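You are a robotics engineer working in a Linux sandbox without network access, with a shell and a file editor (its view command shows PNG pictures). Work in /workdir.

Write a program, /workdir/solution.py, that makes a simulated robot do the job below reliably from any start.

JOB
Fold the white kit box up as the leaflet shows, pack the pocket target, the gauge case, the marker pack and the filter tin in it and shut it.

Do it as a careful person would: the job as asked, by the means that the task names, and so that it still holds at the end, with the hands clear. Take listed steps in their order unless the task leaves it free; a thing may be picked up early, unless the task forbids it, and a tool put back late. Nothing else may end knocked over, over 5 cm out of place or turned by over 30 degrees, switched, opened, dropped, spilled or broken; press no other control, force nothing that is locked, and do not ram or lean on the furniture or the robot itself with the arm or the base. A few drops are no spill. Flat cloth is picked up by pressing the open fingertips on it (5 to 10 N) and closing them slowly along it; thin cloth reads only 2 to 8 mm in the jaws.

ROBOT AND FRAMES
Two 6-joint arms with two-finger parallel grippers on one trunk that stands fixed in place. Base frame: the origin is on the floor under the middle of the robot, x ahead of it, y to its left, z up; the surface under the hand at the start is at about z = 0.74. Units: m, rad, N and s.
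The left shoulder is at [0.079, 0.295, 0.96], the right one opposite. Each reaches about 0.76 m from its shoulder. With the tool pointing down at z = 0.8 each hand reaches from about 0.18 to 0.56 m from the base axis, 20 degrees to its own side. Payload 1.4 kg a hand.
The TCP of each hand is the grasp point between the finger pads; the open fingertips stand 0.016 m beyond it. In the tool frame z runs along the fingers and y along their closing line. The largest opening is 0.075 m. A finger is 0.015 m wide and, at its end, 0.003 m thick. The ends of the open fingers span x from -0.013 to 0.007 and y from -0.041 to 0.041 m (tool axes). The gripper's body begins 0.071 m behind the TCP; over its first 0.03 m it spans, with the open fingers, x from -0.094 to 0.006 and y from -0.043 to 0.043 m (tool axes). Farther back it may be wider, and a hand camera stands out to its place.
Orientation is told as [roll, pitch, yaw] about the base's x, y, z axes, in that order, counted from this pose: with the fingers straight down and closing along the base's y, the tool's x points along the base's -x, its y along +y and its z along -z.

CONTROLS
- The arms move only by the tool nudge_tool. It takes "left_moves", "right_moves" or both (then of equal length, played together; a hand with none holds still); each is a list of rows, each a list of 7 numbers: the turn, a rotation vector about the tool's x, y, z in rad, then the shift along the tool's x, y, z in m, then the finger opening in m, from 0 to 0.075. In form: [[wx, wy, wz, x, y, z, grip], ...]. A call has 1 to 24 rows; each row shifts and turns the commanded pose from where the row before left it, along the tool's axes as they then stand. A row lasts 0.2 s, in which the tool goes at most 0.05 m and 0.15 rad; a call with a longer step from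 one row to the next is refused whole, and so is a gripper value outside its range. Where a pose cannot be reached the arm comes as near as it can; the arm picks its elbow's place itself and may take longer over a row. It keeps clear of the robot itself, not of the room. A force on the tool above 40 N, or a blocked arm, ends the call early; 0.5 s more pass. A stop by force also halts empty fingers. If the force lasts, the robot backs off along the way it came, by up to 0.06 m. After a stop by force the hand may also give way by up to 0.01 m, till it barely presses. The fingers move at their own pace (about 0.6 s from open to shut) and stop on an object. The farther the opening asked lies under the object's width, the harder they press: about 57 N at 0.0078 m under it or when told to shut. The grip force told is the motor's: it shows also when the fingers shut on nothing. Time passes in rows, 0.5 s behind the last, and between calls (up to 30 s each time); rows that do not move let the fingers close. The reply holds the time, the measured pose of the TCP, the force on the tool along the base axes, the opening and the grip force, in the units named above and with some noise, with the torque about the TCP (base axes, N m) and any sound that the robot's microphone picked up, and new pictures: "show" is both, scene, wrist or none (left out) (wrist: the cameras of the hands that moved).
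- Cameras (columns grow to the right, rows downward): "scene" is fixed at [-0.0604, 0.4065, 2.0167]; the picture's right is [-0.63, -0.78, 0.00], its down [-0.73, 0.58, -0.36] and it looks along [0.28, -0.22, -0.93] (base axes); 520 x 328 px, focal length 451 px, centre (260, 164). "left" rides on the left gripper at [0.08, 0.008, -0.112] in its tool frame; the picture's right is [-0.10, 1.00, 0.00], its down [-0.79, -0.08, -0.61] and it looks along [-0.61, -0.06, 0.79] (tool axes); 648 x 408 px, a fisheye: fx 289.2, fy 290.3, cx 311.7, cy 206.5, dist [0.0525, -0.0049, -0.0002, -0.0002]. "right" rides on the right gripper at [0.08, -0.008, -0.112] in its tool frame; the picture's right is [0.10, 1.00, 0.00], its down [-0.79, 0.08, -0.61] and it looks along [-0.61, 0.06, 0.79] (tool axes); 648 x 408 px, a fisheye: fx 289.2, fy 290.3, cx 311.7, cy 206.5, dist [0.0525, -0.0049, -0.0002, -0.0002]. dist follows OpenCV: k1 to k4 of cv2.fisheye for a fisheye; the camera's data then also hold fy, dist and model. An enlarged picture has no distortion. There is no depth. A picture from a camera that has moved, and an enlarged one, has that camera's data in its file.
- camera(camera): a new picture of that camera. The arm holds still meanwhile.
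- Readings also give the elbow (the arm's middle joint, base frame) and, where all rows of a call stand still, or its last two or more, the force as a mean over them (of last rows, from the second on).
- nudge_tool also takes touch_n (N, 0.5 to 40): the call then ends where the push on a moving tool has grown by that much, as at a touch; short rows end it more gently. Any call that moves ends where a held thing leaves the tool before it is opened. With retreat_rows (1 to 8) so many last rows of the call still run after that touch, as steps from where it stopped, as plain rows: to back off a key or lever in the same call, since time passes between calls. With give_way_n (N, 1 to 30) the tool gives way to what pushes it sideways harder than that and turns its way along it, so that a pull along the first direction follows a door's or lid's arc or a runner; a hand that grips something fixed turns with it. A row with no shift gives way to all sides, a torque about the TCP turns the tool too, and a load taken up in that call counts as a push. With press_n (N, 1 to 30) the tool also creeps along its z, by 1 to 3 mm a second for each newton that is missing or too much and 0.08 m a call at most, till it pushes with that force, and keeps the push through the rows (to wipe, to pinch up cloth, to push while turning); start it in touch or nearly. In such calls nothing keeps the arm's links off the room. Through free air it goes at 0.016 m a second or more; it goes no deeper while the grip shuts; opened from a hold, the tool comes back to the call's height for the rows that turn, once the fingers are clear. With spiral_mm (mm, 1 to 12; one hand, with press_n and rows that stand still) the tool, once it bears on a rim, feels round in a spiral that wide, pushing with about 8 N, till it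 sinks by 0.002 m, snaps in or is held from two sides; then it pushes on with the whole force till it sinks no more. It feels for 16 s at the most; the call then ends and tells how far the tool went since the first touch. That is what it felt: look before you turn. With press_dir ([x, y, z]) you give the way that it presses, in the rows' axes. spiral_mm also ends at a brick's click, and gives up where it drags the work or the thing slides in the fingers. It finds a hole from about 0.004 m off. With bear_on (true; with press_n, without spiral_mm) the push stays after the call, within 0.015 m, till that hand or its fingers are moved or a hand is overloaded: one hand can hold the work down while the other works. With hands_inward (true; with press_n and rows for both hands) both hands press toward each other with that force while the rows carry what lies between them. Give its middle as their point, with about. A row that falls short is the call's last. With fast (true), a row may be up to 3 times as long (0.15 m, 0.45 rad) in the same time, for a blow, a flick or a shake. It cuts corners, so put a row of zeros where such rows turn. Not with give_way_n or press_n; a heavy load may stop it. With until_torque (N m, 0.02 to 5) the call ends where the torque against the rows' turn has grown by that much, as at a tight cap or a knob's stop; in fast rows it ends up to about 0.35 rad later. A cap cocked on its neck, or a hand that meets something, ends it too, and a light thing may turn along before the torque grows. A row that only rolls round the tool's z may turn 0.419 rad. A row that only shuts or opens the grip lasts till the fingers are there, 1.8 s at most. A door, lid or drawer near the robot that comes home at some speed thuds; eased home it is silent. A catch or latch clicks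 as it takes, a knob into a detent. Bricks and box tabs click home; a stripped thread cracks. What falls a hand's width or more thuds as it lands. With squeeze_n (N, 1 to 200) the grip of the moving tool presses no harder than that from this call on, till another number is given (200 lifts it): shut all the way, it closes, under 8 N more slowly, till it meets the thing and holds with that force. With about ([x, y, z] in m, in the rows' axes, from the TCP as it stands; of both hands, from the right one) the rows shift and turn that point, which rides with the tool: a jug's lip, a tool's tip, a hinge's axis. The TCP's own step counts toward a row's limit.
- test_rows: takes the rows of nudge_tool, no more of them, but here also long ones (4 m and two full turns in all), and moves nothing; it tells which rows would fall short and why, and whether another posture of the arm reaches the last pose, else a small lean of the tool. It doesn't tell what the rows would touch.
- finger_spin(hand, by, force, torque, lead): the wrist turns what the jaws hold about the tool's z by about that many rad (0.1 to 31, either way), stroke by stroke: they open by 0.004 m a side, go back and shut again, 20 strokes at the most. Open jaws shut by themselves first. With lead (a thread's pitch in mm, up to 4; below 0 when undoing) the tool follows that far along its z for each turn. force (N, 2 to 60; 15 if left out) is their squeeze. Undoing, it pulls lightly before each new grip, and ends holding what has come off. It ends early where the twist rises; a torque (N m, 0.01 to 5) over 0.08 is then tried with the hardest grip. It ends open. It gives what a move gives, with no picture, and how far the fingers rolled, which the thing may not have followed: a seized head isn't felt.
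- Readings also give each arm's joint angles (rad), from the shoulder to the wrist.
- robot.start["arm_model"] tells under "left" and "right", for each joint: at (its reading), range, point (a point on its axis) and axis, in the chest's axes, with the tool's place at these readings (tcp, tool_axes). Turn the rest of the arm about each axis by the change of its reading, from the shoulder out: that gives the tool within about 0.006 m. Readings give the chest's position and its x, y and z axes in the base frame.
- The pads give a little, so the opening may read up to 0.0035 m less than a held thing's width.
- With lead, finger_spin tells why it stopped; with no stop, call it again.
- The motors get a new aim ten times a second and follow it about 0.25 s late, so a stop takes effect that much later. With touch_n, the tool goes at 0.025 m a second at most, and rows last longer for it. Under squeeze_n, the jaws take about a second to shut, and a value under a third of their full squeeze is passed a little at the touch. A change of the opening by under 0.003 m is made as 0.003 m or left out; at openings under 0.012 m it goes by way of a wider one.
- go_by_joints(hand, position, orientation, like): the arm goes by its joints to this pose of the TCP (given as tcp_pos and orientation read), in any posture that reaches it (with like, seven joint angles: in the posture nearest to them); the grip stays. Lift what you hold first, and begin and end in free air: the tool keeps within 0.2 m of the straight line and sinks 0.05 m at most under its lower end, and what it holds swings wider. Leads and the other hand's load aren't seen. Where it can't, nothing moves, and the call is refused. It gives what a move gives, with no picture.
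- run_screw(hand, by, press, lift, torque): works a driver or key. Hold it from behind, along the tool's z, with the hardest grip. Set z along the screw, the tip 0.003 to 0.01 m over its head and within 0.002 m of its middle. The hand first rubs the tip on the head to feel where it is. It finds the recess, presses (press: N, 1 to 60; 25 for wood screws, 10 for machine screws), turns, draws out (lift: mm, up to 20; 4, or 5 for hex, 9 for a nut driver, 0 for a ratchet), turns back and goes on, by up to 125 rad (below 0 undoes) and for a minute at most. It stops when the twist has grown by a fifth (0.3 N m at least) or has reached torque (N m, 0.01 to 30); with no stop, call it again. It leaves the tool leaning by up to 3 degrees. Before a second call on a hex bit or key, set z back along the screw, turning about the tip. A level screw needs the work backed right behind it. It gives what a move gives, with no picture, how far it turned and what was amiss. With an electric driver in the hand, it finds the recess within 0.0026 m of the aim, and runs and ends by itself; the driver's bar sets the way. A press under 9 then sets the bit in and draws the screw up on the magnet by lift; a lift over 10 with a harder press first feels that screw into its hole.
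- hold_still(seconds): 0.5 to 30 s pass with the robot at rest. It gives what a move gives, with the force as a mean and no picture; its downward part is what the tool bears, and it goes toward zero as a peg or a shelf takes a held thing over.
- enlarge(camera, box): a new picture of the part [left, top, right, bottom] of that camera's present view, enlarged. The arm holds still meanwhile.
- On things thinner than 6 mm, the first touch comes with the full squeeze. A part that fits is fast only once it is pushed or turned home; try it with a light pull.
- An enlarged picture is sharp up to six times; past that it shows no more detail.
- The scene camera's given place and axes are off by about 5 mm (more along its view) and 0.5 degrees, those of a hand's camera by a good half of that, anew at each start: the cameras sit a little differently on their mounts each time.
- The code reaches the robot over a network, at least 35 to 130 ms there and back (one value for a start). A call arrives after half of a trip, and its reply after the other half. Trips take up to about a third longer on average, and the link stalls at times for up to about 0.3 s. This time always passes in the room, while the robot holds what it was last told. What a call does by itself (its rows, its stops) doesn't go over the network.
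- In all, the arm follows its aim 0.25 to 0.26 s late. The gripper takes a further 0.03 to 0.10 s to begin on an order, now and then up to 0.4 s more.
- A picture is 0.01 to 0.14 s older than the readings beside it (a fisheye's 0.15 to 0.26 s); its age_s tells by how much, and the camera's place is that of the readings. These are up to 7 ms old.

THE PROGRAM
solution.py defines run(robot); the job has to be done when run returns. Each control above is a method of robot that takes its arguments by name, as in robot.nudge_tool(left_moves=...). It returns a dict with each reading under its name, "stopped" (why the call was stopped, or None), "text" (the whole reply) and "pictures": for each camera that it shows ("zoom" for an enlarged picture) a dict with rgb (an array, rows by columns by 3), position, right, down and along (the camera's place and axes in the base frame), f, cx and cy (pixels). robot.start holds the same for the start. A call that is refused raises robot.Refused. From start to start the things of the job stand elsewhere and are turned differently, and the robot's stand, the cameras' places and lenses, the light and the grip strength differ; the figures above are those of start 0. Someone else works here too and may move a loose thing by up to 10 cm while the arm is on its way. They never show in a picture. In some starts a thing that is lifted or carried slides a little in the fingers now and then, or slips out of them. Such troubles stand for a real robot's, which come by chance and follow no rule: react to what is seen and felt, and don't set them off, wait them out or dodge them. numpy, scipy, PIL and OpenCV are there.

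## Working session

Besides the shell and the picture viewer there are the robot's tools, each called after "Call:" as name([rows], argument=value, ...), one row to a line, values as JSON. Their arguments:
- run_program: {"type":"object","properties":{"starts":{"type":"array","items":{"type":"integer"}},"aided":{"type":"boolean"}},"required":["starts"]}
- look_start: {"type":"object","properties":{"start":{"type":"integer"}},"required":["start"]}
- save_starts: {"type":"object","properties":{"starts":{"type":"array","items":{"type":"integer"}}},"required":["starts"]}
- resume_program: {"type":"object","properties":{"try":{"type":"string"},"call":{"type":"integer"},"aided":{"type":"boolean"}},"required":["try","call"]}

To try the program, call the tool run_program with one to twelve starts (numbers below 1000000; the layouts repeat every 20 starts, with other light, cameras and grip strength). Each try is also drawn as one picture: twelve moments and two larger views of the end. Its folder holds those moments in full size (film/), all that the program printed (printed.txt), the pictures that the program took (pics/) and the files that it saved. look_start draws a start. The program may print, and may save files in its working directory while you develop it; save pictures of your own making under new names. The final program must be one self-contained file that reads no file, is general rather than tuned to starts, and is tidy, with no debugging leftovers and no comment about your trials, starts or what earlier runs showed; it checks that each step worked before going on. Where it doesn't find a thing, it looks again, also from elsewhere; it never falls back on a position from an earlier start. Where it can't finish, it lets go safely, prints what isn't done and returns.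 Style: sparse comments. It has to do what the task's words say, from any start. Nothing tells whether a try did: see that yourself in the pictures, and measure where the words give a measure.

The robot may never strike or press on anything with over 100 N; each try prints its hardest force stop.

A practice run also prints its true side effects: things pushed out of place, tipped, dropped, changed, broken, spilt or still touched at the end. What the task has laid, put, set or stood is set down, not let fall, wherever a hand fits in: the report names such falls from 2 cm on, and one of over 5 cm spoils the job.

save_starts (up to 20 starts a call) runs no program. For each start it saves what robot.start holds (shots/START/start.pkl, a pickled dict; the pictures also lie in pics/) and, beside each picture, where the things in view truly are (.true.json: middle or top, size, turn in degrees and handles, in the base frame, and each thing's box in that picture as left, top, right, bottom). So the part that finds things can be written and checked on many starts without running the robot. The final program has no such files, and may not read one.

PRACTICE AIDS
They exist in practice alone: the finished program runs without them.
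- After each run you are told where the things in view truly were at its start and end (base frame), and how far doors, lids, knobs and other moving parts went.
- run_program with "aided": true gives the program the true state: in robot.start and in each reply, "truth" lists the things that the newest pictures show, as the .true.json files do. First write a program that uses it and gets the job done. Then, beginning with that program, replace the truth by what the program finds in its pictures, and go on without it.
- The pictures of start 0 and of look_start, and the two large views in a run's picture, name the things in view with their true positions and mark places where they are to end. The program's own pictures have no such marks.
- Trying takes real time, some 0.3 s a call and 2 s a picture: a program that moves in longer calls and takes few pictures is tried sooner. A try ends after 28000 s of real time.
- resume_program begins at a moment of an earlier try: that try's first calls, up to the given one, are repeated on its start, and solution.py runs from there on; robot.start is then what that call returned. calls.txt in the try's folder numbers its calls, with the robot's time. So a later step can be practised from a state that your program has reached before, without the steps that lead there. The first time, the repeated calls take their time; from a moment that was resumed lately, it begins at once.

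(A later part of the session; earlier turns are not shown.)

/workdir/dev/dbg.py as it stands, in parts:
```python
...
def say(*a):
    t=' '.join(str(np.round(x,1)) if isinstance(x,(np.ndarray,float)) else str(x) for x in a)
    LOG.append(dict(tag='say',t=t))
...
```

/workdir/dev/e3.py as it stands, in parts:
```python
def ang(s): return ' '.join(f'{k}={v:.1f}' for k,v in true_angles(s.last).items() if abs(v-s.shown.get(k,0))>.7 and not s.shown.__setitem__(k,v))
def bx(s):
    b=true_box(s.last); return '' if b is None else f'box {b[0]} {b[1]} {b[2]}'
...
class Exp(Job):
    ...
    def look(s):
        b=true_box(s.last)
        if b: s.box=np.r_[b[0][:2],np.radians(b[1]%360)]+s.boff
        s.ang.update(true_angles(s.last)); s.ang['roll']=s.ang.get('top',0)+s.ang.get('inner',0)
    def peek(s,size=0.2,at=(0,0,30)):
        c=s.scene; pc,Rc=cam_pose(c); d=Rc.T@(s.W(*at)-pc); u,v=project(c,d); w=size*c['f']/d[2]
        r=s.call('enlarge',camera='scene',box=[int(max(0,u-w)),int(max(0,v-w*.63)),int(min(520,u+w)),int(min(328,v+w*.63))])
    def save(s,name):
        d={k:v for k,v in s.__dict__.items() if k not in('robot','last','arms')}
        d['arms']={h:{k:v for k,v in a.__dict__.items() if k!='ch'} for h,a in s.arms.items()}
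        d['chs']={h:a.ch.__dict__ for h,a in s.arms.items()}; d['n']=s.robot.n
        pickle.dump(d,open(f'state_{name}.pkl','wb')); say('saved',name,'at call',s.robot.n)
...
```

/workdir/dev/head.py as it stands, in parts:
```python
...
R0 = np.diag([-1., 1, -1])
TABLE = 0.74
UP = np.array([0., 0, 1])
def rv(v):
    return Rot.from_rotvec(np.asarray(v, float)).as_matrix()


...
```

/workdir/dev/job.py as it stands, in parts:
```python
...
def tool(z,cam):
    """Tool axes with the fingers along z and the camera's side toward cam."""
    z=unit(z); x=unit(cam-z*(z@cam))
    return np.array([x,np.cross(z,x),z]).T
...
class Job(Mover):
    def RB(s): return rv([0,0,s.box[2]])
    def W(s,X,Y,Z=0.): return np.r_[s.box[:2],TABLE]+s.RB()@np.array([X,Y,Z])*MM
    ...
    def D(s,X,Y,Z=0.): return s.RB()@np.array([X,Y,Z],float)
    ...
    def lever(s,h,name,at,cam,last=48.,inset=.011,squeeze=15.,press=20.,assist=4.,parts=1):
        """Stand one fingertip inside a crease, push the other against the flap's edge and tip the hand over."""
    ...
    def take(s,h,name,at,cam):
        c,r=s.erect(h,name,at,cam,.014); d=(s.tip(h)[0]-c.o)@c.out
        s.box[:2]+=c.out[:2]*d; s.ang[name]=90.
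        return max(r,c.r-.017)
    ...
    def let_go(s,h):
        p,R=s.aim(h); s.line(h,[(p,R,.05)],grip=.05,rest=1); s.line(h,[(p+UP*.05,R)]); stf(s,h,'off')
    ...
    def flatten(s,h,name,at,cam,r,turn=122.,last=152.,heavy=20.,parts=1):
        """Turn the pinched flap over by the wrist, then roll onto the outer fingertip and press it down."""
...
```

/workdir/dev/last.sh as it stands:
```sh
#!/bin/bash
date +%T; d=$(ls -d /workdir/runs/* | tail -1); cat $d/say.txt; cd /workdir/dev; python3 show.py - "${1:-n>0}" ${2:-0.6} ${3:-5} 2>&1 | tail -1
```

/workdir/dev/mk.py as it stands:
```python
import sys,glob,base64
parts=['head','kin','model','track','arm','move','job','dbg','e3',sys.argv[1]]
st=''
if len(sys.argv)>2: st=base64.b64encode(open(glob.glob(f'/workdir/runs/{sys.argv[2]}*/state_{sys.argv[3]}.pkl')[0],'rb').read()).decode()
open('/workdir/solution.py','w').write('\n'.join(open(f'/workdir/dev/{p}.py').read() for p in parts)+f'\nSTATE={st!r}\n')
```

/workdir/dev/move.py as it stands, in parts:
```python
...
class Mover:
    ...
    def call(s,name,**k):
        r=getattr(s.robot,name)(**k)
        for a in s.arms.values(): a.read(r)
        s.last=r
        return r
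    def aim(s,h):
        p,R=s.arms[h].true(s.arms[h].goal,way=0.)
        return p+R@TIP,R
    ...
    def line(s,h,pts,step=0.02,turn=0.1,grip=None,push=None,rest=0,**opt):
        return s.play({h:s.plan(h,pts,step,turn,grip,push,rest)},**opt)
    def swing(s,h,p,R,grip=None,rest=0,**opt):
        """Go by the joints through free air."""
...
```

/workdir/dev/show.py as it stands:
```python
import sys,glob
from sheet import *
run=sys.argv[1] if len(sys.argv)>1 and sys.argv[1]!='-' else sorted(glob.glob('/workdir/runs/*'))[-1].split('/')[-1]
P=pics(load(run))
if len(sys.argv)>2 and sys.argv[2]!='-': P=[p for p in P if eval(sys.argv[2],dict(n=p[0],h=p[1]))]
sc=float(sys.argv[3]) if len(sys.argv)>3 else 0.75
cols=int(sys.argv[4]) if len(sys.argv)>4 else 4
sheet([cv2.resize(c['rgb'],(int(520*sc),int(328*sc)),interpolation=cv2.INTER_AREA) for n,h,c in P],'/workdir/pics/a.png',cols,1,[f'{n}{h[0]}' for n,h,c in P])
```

View /workdir/pics/a.png

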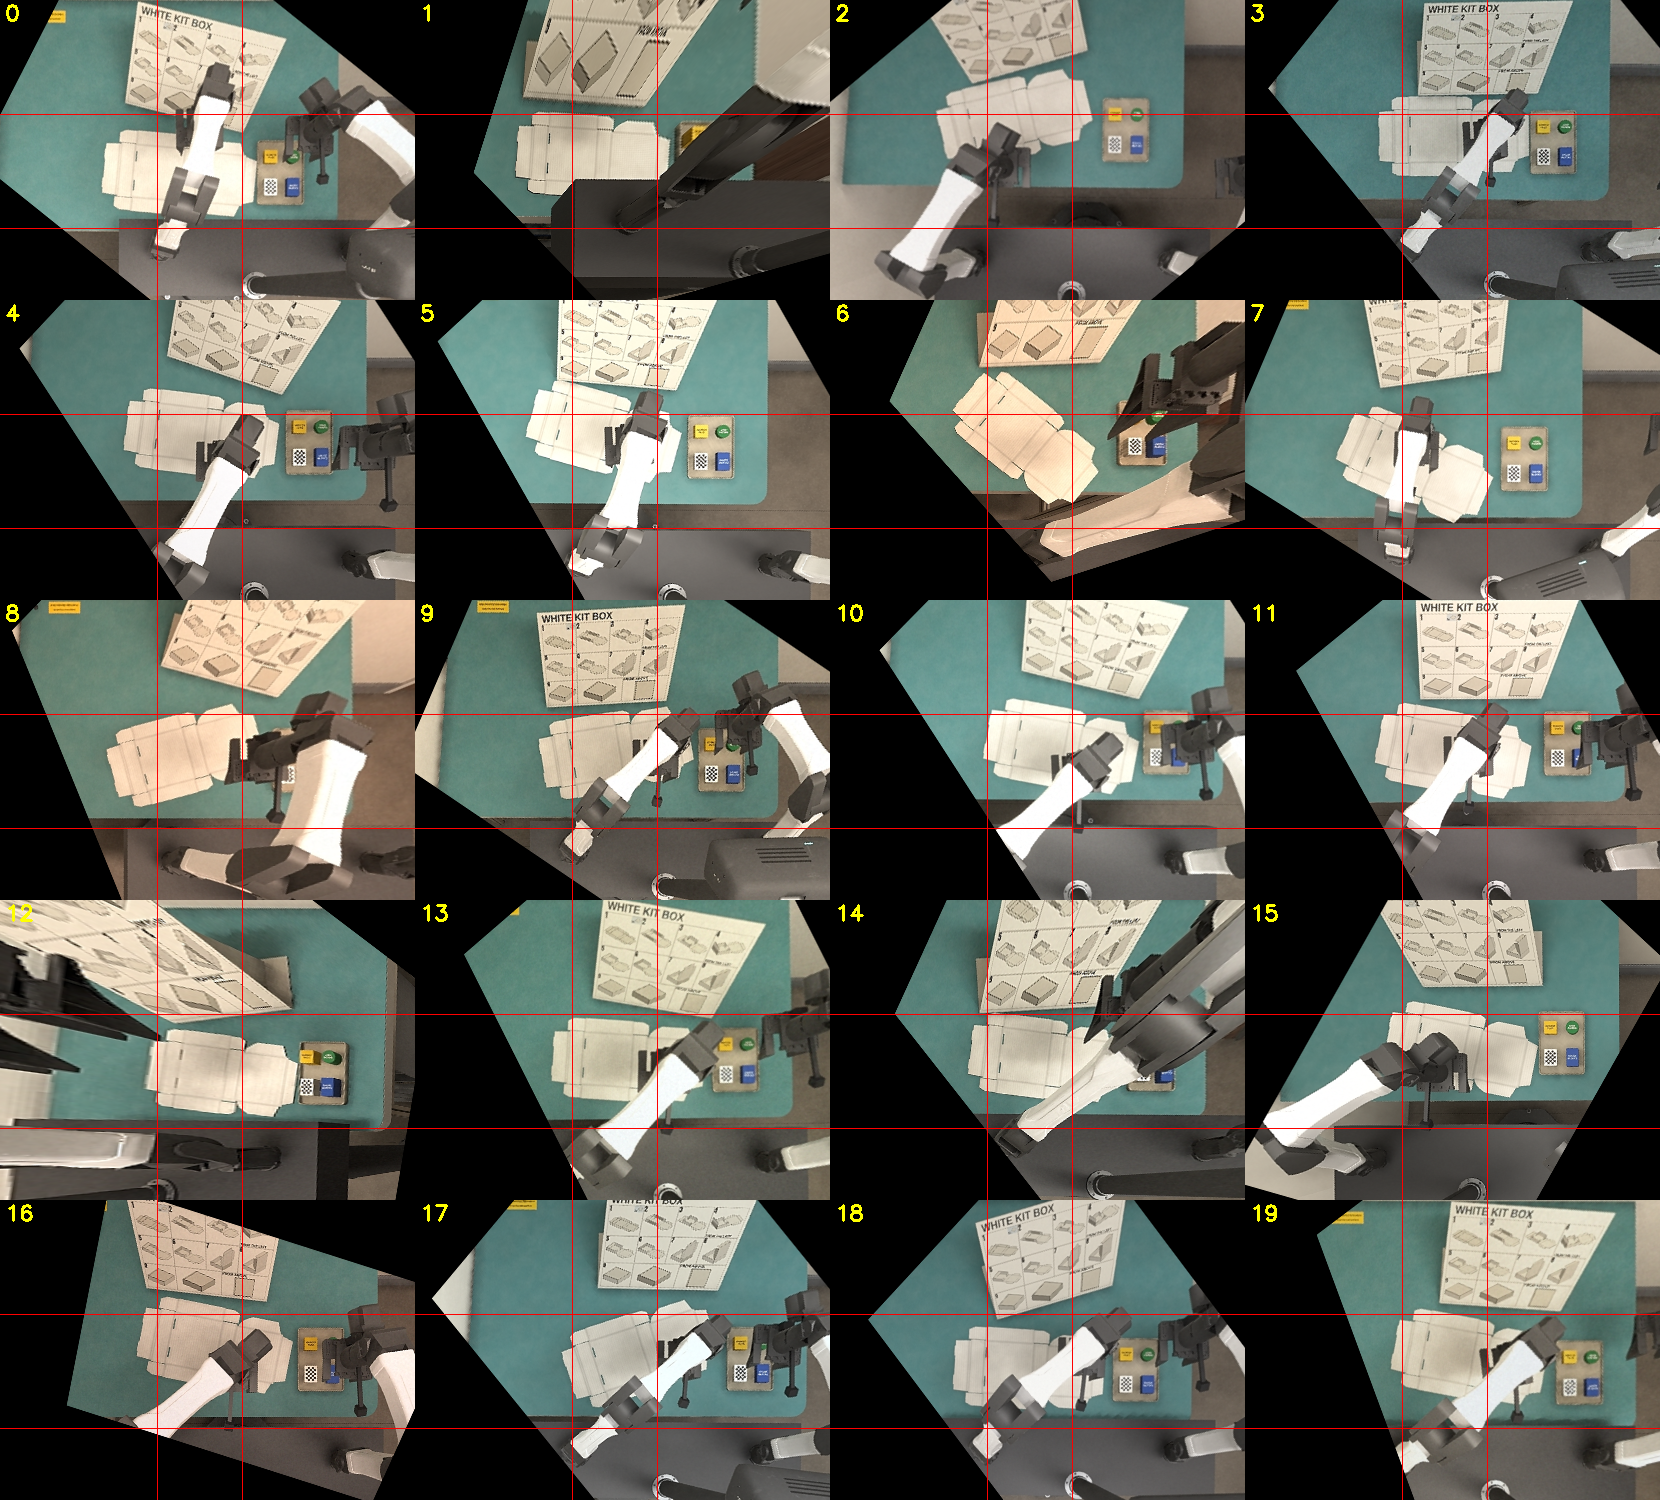

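```bash
cd /workdir/dev; cat >> job.py <<'E'
    def grab(s,h,X,Y,cam,Z=28.):
        R=tool(-UP,cam); p=s.W(X,Y,Z)
        s.swing(h,p+UP*.06,R,grip=.04); s.line(h,[(p,R)],rest=1); s.line(h,[(p,R,0.)],grip=0,rest=3)
    def carry(s,h,path):
        """Take the pinched box along poses (x, y, yaw, lift)."""
        p,R=s.aim(h); p=s.RB().T@(p-s.W(0,0)); R=s.RB().T@R; pts=[]; a=np.r_[s.box,0.]
        for b in path:
            for f in np.linspace(0,1,int(abs(b[2]-a[2])/.1)+2)[1:]:
                x,y,yaw,z=a+f*(np.array(b)-a); Q=rv(UP*yaw); pts.append((np.r_[x,y,TABLE+z]+Q@p,Q@R,0.))
            a=np.array(b)
        s.line(h,pts,step=.02,turn=.11,rest=2); s.box=a[:3]
E
cat > y9.py <<'E'
def main(s):
    h='left'; s.call('camera',camera='scene'); s.look()
    s.grab(h,91.5,45,s.D(0,1)); P=np.pi
    c=lambda x,y,yaw,z=.015:(x-.118*-np.sin(yaw),y-.118*np.cos(yaw),yaw,z)
    s.carry(h,[(*s.box,.015),c(.37,.38,P)]+[c(.37-.04*np.sin(t),.38,t) for t in np.linspace(P,0,9)[1:]]+[(.38,.07,0,.015),(.38,.07,0,0)])
    s.let_go(h); s.call('camera',camera='scene'); s.look(); say(bx(s)); s.save('turned')
    G=(('wingR',(126.4,230),s.D(0,1)),('wingL',(-126.4,230),s.D(0,1)),('flap',(0,335.8),s.D(-1,0)))
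    for name,at,cam in G:
        s.call('camera',camera='scene'); s.look()
        for k in range(3):
            if s.ang.get(name,0)>16: break
            s.lever(h,name,at,cam,parts=2); s.look(); say('  ',s.ang[name],bx(s))
    s.save('lev')
    for g in G[:2]:
        s.call('camera',camera='scene'); s.look()
        r=s.take(h,*g); s.flatten(h,*g,r,heavy=10,parts=2); s.look(); say('  ',s.ang[g[0]],bx(s))
    s.save('wings')
    s.swing(h,np.r_[.25,.62,.95],R0); s.peek(.3,(0,100,0))
E
python3 mk.py y9 072 ears
```

```text
(no output)
```

Call:
resume_program(try="072_start13", call=215, aided=true)

```text
start 13: the program ran to its end; ended at 617 s after 93 calls; force stops 0; side effects: none; picture: runs/074_start13/film.png
truly, at the start (base frame, m): white kit box middle [0.402, 0.173, 0.741], turned 176.0 degrees; pocket target middle [0.343, -0.234, 0.752], turned -90.0 degrees; white kit box inside top [0.402, 0.171, 0.743], turned 176.0 degrees; gauge case middle [0.343, -0.31, 0.754], turned -90.0 degrees; marker pack middle [0.447, -0.234, 0.753], turned -90.0 degrees; filter tin middle [0.447, -0.31, 0.753], turned -90.0 degrees; kit goods tray middle [0.395, -0.272, 0.746], turned -90.0 degrees; white kit box lid flap middle [0.377, -0.144, 0.741], turned to 0.0 degrees (shut 90.0, open 0.0); white kit box right back ear middle [0.278, 0.072, 0.741], turned to 0.0 degrees (shut 90.0, open 0.0); white kit box right lid wing middle [0.28, -0.038, 0.741], turned to 0.0 degrees (shut 90.0, open 0.0); white kit box right side middle [0.287, 0.182, 0.741], turned to 0.0 degrees (shut 90.0, open 0.0); white kit box back wall middle [0.393, 0.062, 0.741], turned to -0.0 degrees (shut 90.0, open 0.0); white kit box lid middle [0.385, -0.043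, 0.741], turned to 0.0 degrees (shut 90.0, open 0.0); white kit box left lid wing middle [0.49, -0.054, 0.741], turned to 0.0 degrees (shut 90.0, open 0.0); white kit box right front ear middle [0.296, 0.294, 0.741], turned to -0.0 degrees (shut 90.0, open 0.0); white kit box left back ear middle [0.509, 0.054, 0.741], turned to 0.0 degrees (shut 90.0, open 0.0)
truly, at the end (base frame, m): white kit box middle [0.368, 0.055, 0.741], turned -1.0 degrees; pocket target middle [0.343, -0.234, 0.752], turned -90.0 degrees; white kit box inside top [0.368, 0.057, 0.743], turned -1.0 degrees; gauge case middle [0.343, -0.31, 0.754], turned -90.0 degrees; marker pack middle [0.447, -0.234, 0.753], turned -90.0 degrees; filter tin middle [0.447, -0.31, 0.753], turned -90.0 degrees; kit goods tray middle [0.395, -0.272, 0.746], turned -90.0 degrees; white kit box wall top middle [0.366, -0.029, 0.79], turned to 78.7 degrees (shut 90.0, open 0.0); white kit box front wall middle [0.366, -0.032, 0.766], turned to 89.5 degrees (shut 90.0, open 0.0); white kit box inner wall middle [0.366, -0.025, 0.767], turned to 100.3 degrees (shut 90.0, open 0.0); white kit box right front ear middle [0.429, -0.03, 0.765], turned to 89.6 degrees (shut 90.0, open 0.0); white kit box left side middle [0.277, 0.057, 0.766], turned to 90.4 degrees (shut 90.0, open 0.0); white kit box lid flap middle [0.374, 0.37, 0.75], turned to 25.9 degrees (shut 90.0, open 0.0); white kit box right side middle [0.459, 0.053, 0.766], turned to 90.1 degrees (shut 90.0, open 0.0); white kit box left lid wing middle [0.286, 0.276, 0.76], turned to 93.5 degrees (shut 90.0, open 0.0); white kit box left back ear middle [0.305, 0.145, 0.765], turned to 77.7 degrees (shut 90.0, open 0.0)
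truly, parts that move: white kit box lid flap turns from 90 (shut) to 0 (open) degrees: 0 at the start, 0 to 42.7 on the way, 25.9 at the end; white kit box right back ear turns from 90 (shut) to 0 (open) degrees: 0 at the start, 0 to 78.4 on the way, 77.6 at the end; white kit box right lid wing turns from 90 (shut) to 0 (open) degrees: 0 at the start, 0 to 168.5 on the way, 97.3 at the end; white kit box right side turns from 90 (shut) to 0 (open) degrees: 0 at the start, 0 to 90.1 on the way, 90.1 at the end; white kit box back wall turns from 90 (shut) to 0 (open) degrees: -0 at the start, -1.5 to 0.1 on the way, 0 at the end; white kit box lid turns from 90 (shut) to 0 (open) degrees: 0 at the start, -1.2 to 0.4 on the way, -0 at the end; white kit box left lid wing turns from 90 (shut) to 0 (open) degrees: 0 at the start, -0.3 to 170.4 on the way, 93.5 at the end; white kit box right front ear turns from 90 (shut) to 0 (open) degrees: -0 at the start, -0 to 89.6 on the way, 89.6 at the end
```

```bash
cd /workdir/dev; ./last.sh "n>0" 1 3
```

```text
04:05:40
off tip [93 45 79] aim [91 45 78] F [0 0 -1] rot [-0 0 0]   
box [0.378, 0.073, 0.741] 0.0 0
saved turned at call 225
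lever wingR 0.3 48.0 open 46.0 50.5 33.0 49.4 0.0 [ 4.6 -0.8 15.2] wingR=5.3
lever wingR 0.3 48.0 open 46.0 50.5 6.8 46.9 0.0 [2.9 0.6 4.9] 
   5.3 box [0.378, 0.073, 0.742] 0.0 0
lever wingR 5.3 48.0 open 45.0 50.2 44.5 49.0 10.0 [ 4.5  0.3 18.8] wingR=21.0
lever wingR 5.3 48.0 open 45.0 50.2 30.9 46.7 0.1 [3.1 0.4 9.4] wingR=9.7
   9.7 box [0.377, 0.072, 0.742] 1.0 0
lever wingR 9.7 48.0 open 47.1 49.8 46.0 48.5 10.6 [ 5.8 -1.2 17.6] wingR=28.2
lever wingR 9.7 48.0 open 47.1 49.8 36.4 46.4 15.1 [ 5.3 -0.3 10.4] wingR=32.6
   10.4 box [0.37, 0.071, 0.742] 1.0 0
lever wingL 0.3 48.0 open 36.9 50.5 13.5 49.4 0.1 [-2.6 -0.8 14.7] wingR=10.4
lever wingL 0.3 48.0 open 36.9 50.5 0.0 46.9 41.1 [-6.3  0.9 14.6] 
   0.1 box [0.37, 0.071, 0.742] 1.0 0
lever wingL 0.1 48.0 open 50.7 50.5 49.1 49.4 12.0 [-5.4 -1.1 18.7] wingL=25.0
lever wingL 0.1 48.0 open 50.7 50.5 37.7 46.9 0.1 [-4.   0.1 16.1] wingL=18.6
   18.5 box [0.371, 0.07, 0.742] 1.0 0
lever flap 0.7 48.0 open 49.1 49.2 47.3 48.1 10.7 [ 2.   4.1 18.5] flap=23.4
lever flap 0.7 48.0 open 49.1 49.2 39.8 45.6 3.8 [-2.5  3.8 20.9] flap=41.7
   10.0 box [0.371, 0.058, 0.741] 1.0 0
lever flap 10.0 48.0 open 48.1 48.5 41.3 47.2 9.5 [ 1.2  4.  18.5] flap=28.5 bearR=77.8 bearL=78.0
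lever flap 10.0 48.0 open 48.1 48.5 35.9 45.1 15.2 [-0.1  2.5 18.2] flap=42.7
   26.0 box [0.367, 0.055, 0.741] 0.0 0
saved lev at call 284
at 83.0 tip [110 230 5] aim [110 230 7] F [0 0 -2] rot [-0 0 0] wingR=11.7 flap=26.0  
in 0.0203 6.0 tip [114 230 8] aim [112 230 5] F [0 0 -6] rot [-0 -0 0] wingR=17.7  
up 0.0065 tip [104 230 30] aim [87 230 27] F [-1 0 -3] rot [-0 -4 0] wingR=60.9  
turned 0.0288 122.0 box [0.366, 0.055, 0.742] -1.0 0 tip [50 232 27] aim [72 230 26] F [8 3 -22] rot [1 4 1] wingR=118.6  
flat 0.50 0.0130 24.5 box [0.366, 0.055, 0.742] -1.0 0 tip [40 231 8] aim [61 230 18] F [1 1 -14] rot [1 5 1] wingR=153.1  
flat 1.00 0.0211 10.4 box [0.366, 0.055, 0.742] -1.0 0 tip [39 230 4] aim [57 230 15] F [-1 -0 -8] rot [-0 4 0] wingR=168.5  
held tip [39 230 4] aim [57 230 15] F [-1 -0 -9] rot [-0 4 0]   
off tip [85 228 69] aim [84 230 70] F [0 0 0] rot [-1 0 -0] wingR=97.4  
   97.4 box [0.367, 0.055, 0.742] -1.0 0
at 71.0 tip [-112 230 10] aim [-112 230 11] F [-1 -0 2] rot [-0 -0 -0]   
in 0.0135 12.7 tip [-116 230 6] aim [-112 230 7] F [2 1 -8] rot [0 1 -0] wingL=15.3  
up 0.0065 tip [-102 230 29] aim [-87 230 27] F [1 1 -7] rot [0 3 -1] wingL=58.9  
turned 0.0271 122.0 box [0.37, 0.054, 0.742] -2.0 0 tip [-49 229 29] aim [-73 230 24] F [-0 1 -15] rot [-0 -5 -2] wingL=118.4  
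flat 0.50 0.0125 0.0 box [0.37, 0.054, 0.742] -2.0 0 tip [-32 227 6] aim [-62 230 17] F [0 -1 -5] rot [-1 -7 -1] wingL=170.4  
flat 1.00 0.0213 0.1 box [0.37, 0.054, 0.742] -2.0 0 tip [-34 228 8] aim [-58 230 15] F [-1 -1 -3] rot [-1 -5 -1] wingL=167.2  
held tip [-34 228 8] aim [-58 230 15] F [-1 -1 -3] rot [-1 -5 -1]   
off tip [-86 230 67] aim [-85 230 68] F [0 -0 1] rot [-0 0 0] wingL=93.5  
   93.5 box [0.368, 0.055, 0.741] -1.0 0
saved wings at call 306
```

```bash
cd /workdir/dev; ls -la; wc -l head.py kin.py model.py track.py arm.py move.py job.py dbg.py e3.py y9.py; cat head.py kin.py model.py
```

```text
total 5880
drwxr-xr-x 2 agent agent    4096 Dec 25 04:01 .
drwxr-xr-x 7 agent agent    4096 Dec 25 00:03 ..
-rw-r--r-- 1 agent agent    3013 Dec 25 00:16 arm.py
-rw-r--r-- 1 agent agent     615 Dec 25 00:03 base.py
-rw-r--r-- 1 agent agent    1535 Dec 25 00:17 dbg.py
-rw-r--r-- 1 agent agent    1114 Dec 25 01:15 dry.py
-rw-r--r-- 1 agent agent    1324 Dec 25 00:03 e1.py
-rw-r--r-- 1 agent agent    1839 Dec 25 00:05 e2.py
-rw-r--r-- 1 agent agent    3725 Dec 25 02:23 e3.py
-rw-r--r-- 1 agent agent  673286 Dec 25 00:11 fit006.pkl
-rw-r--r-- 1 agent agent     667 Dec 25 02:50 head.py
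-rw-r--r-- 1 agent agent   13898 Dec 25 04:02 job.py
-rw-r--r-- 1 agent agent    1421 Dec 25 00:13 kin.py
-rwxr-xr-x 1 agent agent     156 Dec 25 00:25 last.sh
-rw-r--r-- 1 agent agent     170 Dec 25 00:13 lib.py
-rw-r--r-- 1 agent agent 5100128 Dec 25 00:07 map.npy
-rw-r--r-- 1 agent agent     368 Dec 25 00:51 mk.py
-rw-r--r-- 1 agent agent    3714 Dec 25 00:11 model.py
-rw-r--r-- 1 agent agent    5979 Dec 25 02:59 move.py
-rw-r--r-- 1 agent agent    3894 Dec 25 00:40 move_old.py
-rw-r--r-- 1 agent agent     353 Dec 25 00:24 pin.py
-rwxr-xr-x 1 agent agent      83 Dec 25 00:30 py
-rw-r--r-- 1 agent agent    1014 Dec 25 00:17 sheet.py
-rw-r--r-- 1 agent agent     528 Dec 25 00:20 show.py
-rw-r--r-- 1 agent agent    1086 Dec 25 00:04 t1.py
-rw-r--r-- 1 agent agent     317 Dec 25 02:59 t10.py
-rw-r--r-- 1 agent agent     377 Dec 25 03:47 t11.py
-rw-r--r-- 1 agent agent     993 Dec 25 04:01 t12.py
-rw-r--r-- 1 agent agent    1166 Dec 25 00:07 t2.py
-rw-r--r-- 1 agent agent    2697 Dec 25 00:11 t3.py
-rw-r--r-- 1 agent agent    1606 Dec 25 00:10 t4.py
-rw-r--r-- 1 agent agent    2322 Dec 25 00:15 t5.py
-rw-r--r-- 1 agent agent     967 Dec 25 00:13 t6.py
-rw-r--r-- 1 agent agent    2181 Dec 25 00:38 t7.py
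-rw-r--r-- 1 agent agent     692 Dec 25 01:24 t8.py
-rw-r--r-- 1 agent agent     597 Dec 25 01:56 t9.py
-rw-r--r-- 1 agent agent    4130 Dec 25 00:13 track.py
-rw-r--r-- 1 agent agent     440 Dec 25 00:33 txt.py
-rw-r--r-- 1 agent agent     802 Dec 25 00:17 x1.py
-rw-r--r-- 1 agent agent    1036 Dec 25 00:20 x2.py
-rw-r--r-- 1 agent agent    1083 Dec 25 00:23 x3.py
-rw-r--r-- 1 agent agent    1310 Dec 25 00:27 x4.py
-rw-r--r-- 1 agent agent     884 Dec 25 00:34 x5.py
-rw-r--r-- 1 agent agent    1221 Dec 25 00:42 x6.py
-rw-r--r-- 1 agent agent    1279 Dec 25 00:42 x7.py
-rw-r--r-- 1 agent agent    1586 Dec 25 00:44 x8.py
-rw-r--r-- 1 agent agent    1460 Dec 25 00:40 xl.py
-rw-r--r-- 1 agent agent     605 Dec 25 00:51 y1.py
-rw-r--r-- 1 agent agent    1261 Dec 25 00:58 y2.py
-rw-r--r-- 1 agent agent    2201 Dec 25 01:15 y3.py
-rw-r--r-- 1 agent agent     703 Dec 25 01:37 y4.py
-rw-r--r-- 1 agent agent    1966 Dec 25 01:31 y5.py
-rw-r--r-- 1 agent agent     664 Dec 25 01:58 y6.py
-rw-r--r-- 1 agent agent     423 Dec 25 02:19 y7.py
-rw-r--r-- 1 agent agent     385 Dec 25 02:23 y8.py
-rw-r--r-- 1 agent agent    1004 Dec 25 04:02 y9.py
   36 head.py
   31 kin.py
   70 model.py
   75 track.py
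   54 arm.py
  108 move.py
  187 job.py
   29 dbg.py
   55 e3.py
   18 y9.py
  663 total
import re
import numpy as np
import cv2
from scipy.ndimage import map_coordinates
from scipy.optimize import least_squares
from scipy.spatial.transform import Rotation as Rot

R0 = np.diag([-1., 1, -1])
TABLE = 0.74
UP = np.array([0., 0, 1])


def rv(v):
    return Rot.from_rotvec(np.asarray(v, float)).as_matrix()


def vr(R):
    return Rot.from_matrix(R).as_rotvec()


def rx(deg):
    return rv([np.radians(deg), 0, 0])


def ry(deg):
    return rv([0, np.radians(deg), 0])


def rz(deg):
    return rv([0, 0, np.radians(deg)])


def read_pose(r, h):
    return np.array(r[h + '_tcp_pos'], float), Rot.from_euler('xyz', r[h + '_orientation']).as_matrix() @ R0


def skew(a): return np.array([[0,-a[2],a[1]],[a[2],0,-a[0]],[-a[1],a[0],0]])
J6=[0,1,3,4,5,6]
class Chain:
    def __init__(s,start,h):
        m=start['arm_model'][h]
        C=np.array(start['chest axes'],float).T; o=np.array(start['chest position'],float)
        s.q0=np.array(m['at'])[J6]; s.lo,s.hi=np.array(m['range'])[J6].T
        s.pt=np.array(m['point'])[J6]@C.T+o
        a=np.array(m['axis'])[J6]@C.T; s.ax=a/np.linalg.norm(a,axis=1)[:,None]
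        s.p=C@np.array(m['tcp'])+o
        s.R=Rot.from_matrix(C@np.array(m['tool_axes']).T).as_matrix()
        s.K=[skew(a) for a in s.ax]; s.K2=[k@k for k in s.K]
    def fk(s,q):
        R=np.eye(3);t=np.zeros(3);P=[];A=[]
        for i in range(6):
            P.append(R@s.pt[i]+t);A.append(R@s.ax[i])
            d=q[i]-s.q0[i]; Q=np.eye(3)+np.sin(d)*s.K[i]+(1-np.cos(d))*s.K2[i]
            t=t+R@(s.pt[i]-Q@s.pt[i]);R=R@Q
        return R@s.p+t,R@s.R,np.array(P),np.array(A)
    def jac(s,q):
        p,R,P,A=s.fk(q)
        return p,R,np.vstack([np.cross(A,p-P).T,A.T])
    def ik(s,p,R,q,n=40,free=False):
        q=np.array(q,float)
        for _ in range(n):
            pc,Rc,J=s.jac(q)
            e=np.r_[p-pc,0.2*vr(R@Rc.T)]; J[3:]*=0.2
            if e@e<1e-9:break
            d=J.T@np.linalg.solve(J@J.T+1e-4*np.eye(6),e)
            q=np.clip(q+d*min(1,0.4/np.abs(d).max()),s.lo-0.3*free,s.hi+0.3*free)
        return q,float(np.linalg.norm(e))
MM=0.001
HALF=1.5*MM
def _both(pts): return list(pts)+[(-x,y) for x,y in pts[::-1]]
def _panels():
    # name: parent, point on the crease, its axis, outline of the flat panel (mm)
    P={'base':(None,None,None,_both([(91.5,-86.5),(91.5,86.5)]))}
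    P['front']=('base',(0,-86.5),(-1,0),_both([(92.5,-134.7),(92.5,-94),(91.2,-86.5)]))
    P['top']=('front',(0,-134.7),(-1,0),_both([(88.7,-141.5),(88.7,-134.7)]))
    P['inner']=('top',(0,-141.5),(-1,0),_both([(32,-187.1),(34.5,-190.1),(65.5,-190.1),(68,-187.1),(85.7,-187.1),(88.7,-141.5)]))
    P['back']=('base',(0,86.5),(1,0),_both([(91.1,86.5),(91.1,134.7)]))
    P['lid']=('back',(0,134.7),(1,0),_both([(87.3,134.7),(87.3,297.5)]))
    P['flap']=('lid',(0,297.7),(1,0),_both([(81.6,297.5),(70.3,335.8)]))
    for n,s in (('R',1),('L',-1)):
        m=lambda pts:[(s*x,y) for x,y in pts][::s]
        P['side'+n]=('base',(s*91.5,0),(0,-s),m([(91.5,-83.2),(139,-83.2),(139,83.2),(91.5,83.2)]))
        P['fear'+n]=('side'+n,(0,-83.2),(-1,0),m([(94,-142.9),(127.2,-142.9),(137.1,-122.8),(137.1,-83.2),(94,-83.2)]))
        P['bear'+n]=('side'+n,(0,83.2),(1,0),m([(93.8,83.2),(137.1,83.2),(137.1,118.3),(127,138.4),(93.8,138.4)]))
        P['wing'+n]=('lid',(s*87,0),(0,-s),m([(87.3,140),(95,141.8),(105.4,149.6),(116.7,164.8),(126.4,183.8),(126.4,274),(87.3,290)]))
    return P
PANELS=_panels()
NAMES=list(PANELS)
POLY={n:np.array(p[3])*MM for n,p in PANELS.items()}
SLOTS=[np.array([(a,-77.5),(b,-77.5),(b,-81.5),(a,-81.5)])*MM for a,b in ((32,68),(-68,-32))]
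def frames(ang):
    F={}
    for n,(par,pt,ax,_) in PANELS.items():
        if par is None:
            F[n]=(np.eye(3),np.zeros(3)); continue
        K=skew([ax[0],ax[1],0]); a=np.radians(ang.get(n,0.))
        Q=np.eye(3)+np.sin(a)*K+(1-np.cos(a))*K@K
        o=np.array([pt[0],pt[1],0])*MM; R,t=F[par]
        F[n]=(R@Q,t+R@(o-Q@o))
    return F
def inside(poly,xy):
    a=poly;b=np.roll(poly,-1,0);x=xy[:,:1];y=xy[:,1:2]
    dy=b[:,1]-a[:,1]
    hit=((a[:,1]>y)!=(b[:,1]>y))&(x<a[:,0]+(y-a[:,1])*(b[:,0]-a[:,0])/np.where(dy==0,1,dy))
    return hit.sum(1)%2==1
def _edge_samples(step=4*MM):
    out=[]
    for k,n in enumerate(NAMES):
        for poly in [POLY[n]]+(SLOTS if n=='base' else []):
            for a,b in zip(poly,np.roll(poly,-1,0)):
                L=np.linalg.norm(b-a); t=(b-a)/L; m=max(1,int(L/step))
                if L<3.5*MM: continue
                for f in (np.arange(m)+.5)/m:
                    p=a+f*(b-a); o=(p+0.3*MM*np.array([t[1],-t[0]]))[None]
                    j=[i for i,q in enumerate(NAMES) if q!=n and inside(POLY[q],o)[0]]
                    out.append((k,*p,*t,j[0] if j else -1))
    return np.array(out)
EDGES=_edge_samples()
def project(c,P):
    x,y,z=P[...,0],P[...,1],P[...,2]
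    if c.get('model')!='fisheye':
        z=np.maximum(z,1e-3)
        return np.stack([c['cx']-.5+c['f']*x/z,c['cy']-.5+c['f']*y/z],-1)
    r=np.hypot(x,y)+1e-12; t=np.minimum(np.arctan2(r,z),1.7); k=c['dist']; t2=t*t
    s=t*(1+t2*(k[0]+t2*(k[1]+t2*(k[2]+t2*k[3]))))/r
    return np.stack([c['cx']+c['f']*x*s,c['cy']+c['fy']*y*s],-1)
def rays(c,uv):
    uv=np.asarray(uv,float)
    if c.get('model')!='fisheye':
        d=np.stack([(uv[...,0]+.5-c['cx'])/c['f'],(uv[...,1]+.5-c['cy'])/c['f'],np.ones(uv.shape[:-1])],-1)
        return d/np.linalg.norm(d,axis=-1,keepdims=True)
    x=(uv[...,0]-c['cx'])/c['f'];y=(uv[...,1]-c['cy'])/c['fy'];r=np.hypot(x,y)+1e-12;t=r.copy();k=c['dist']
    for _ in range(8):
        t2=t*t;t=r/(1+t2*(k[0]+t2*(k[1]+t2*(k[2]+t2*k[3]))))
    return np.stack([np.sin(t)*x/r,np.sin(t)*y/r,np.cos(t)],-1)
def cam_pose(c):
    return np.array(c['position'],float),Rot.from_matrix(np.array([c['right'],c['down'],c['along']]).T).as_matrix()
```

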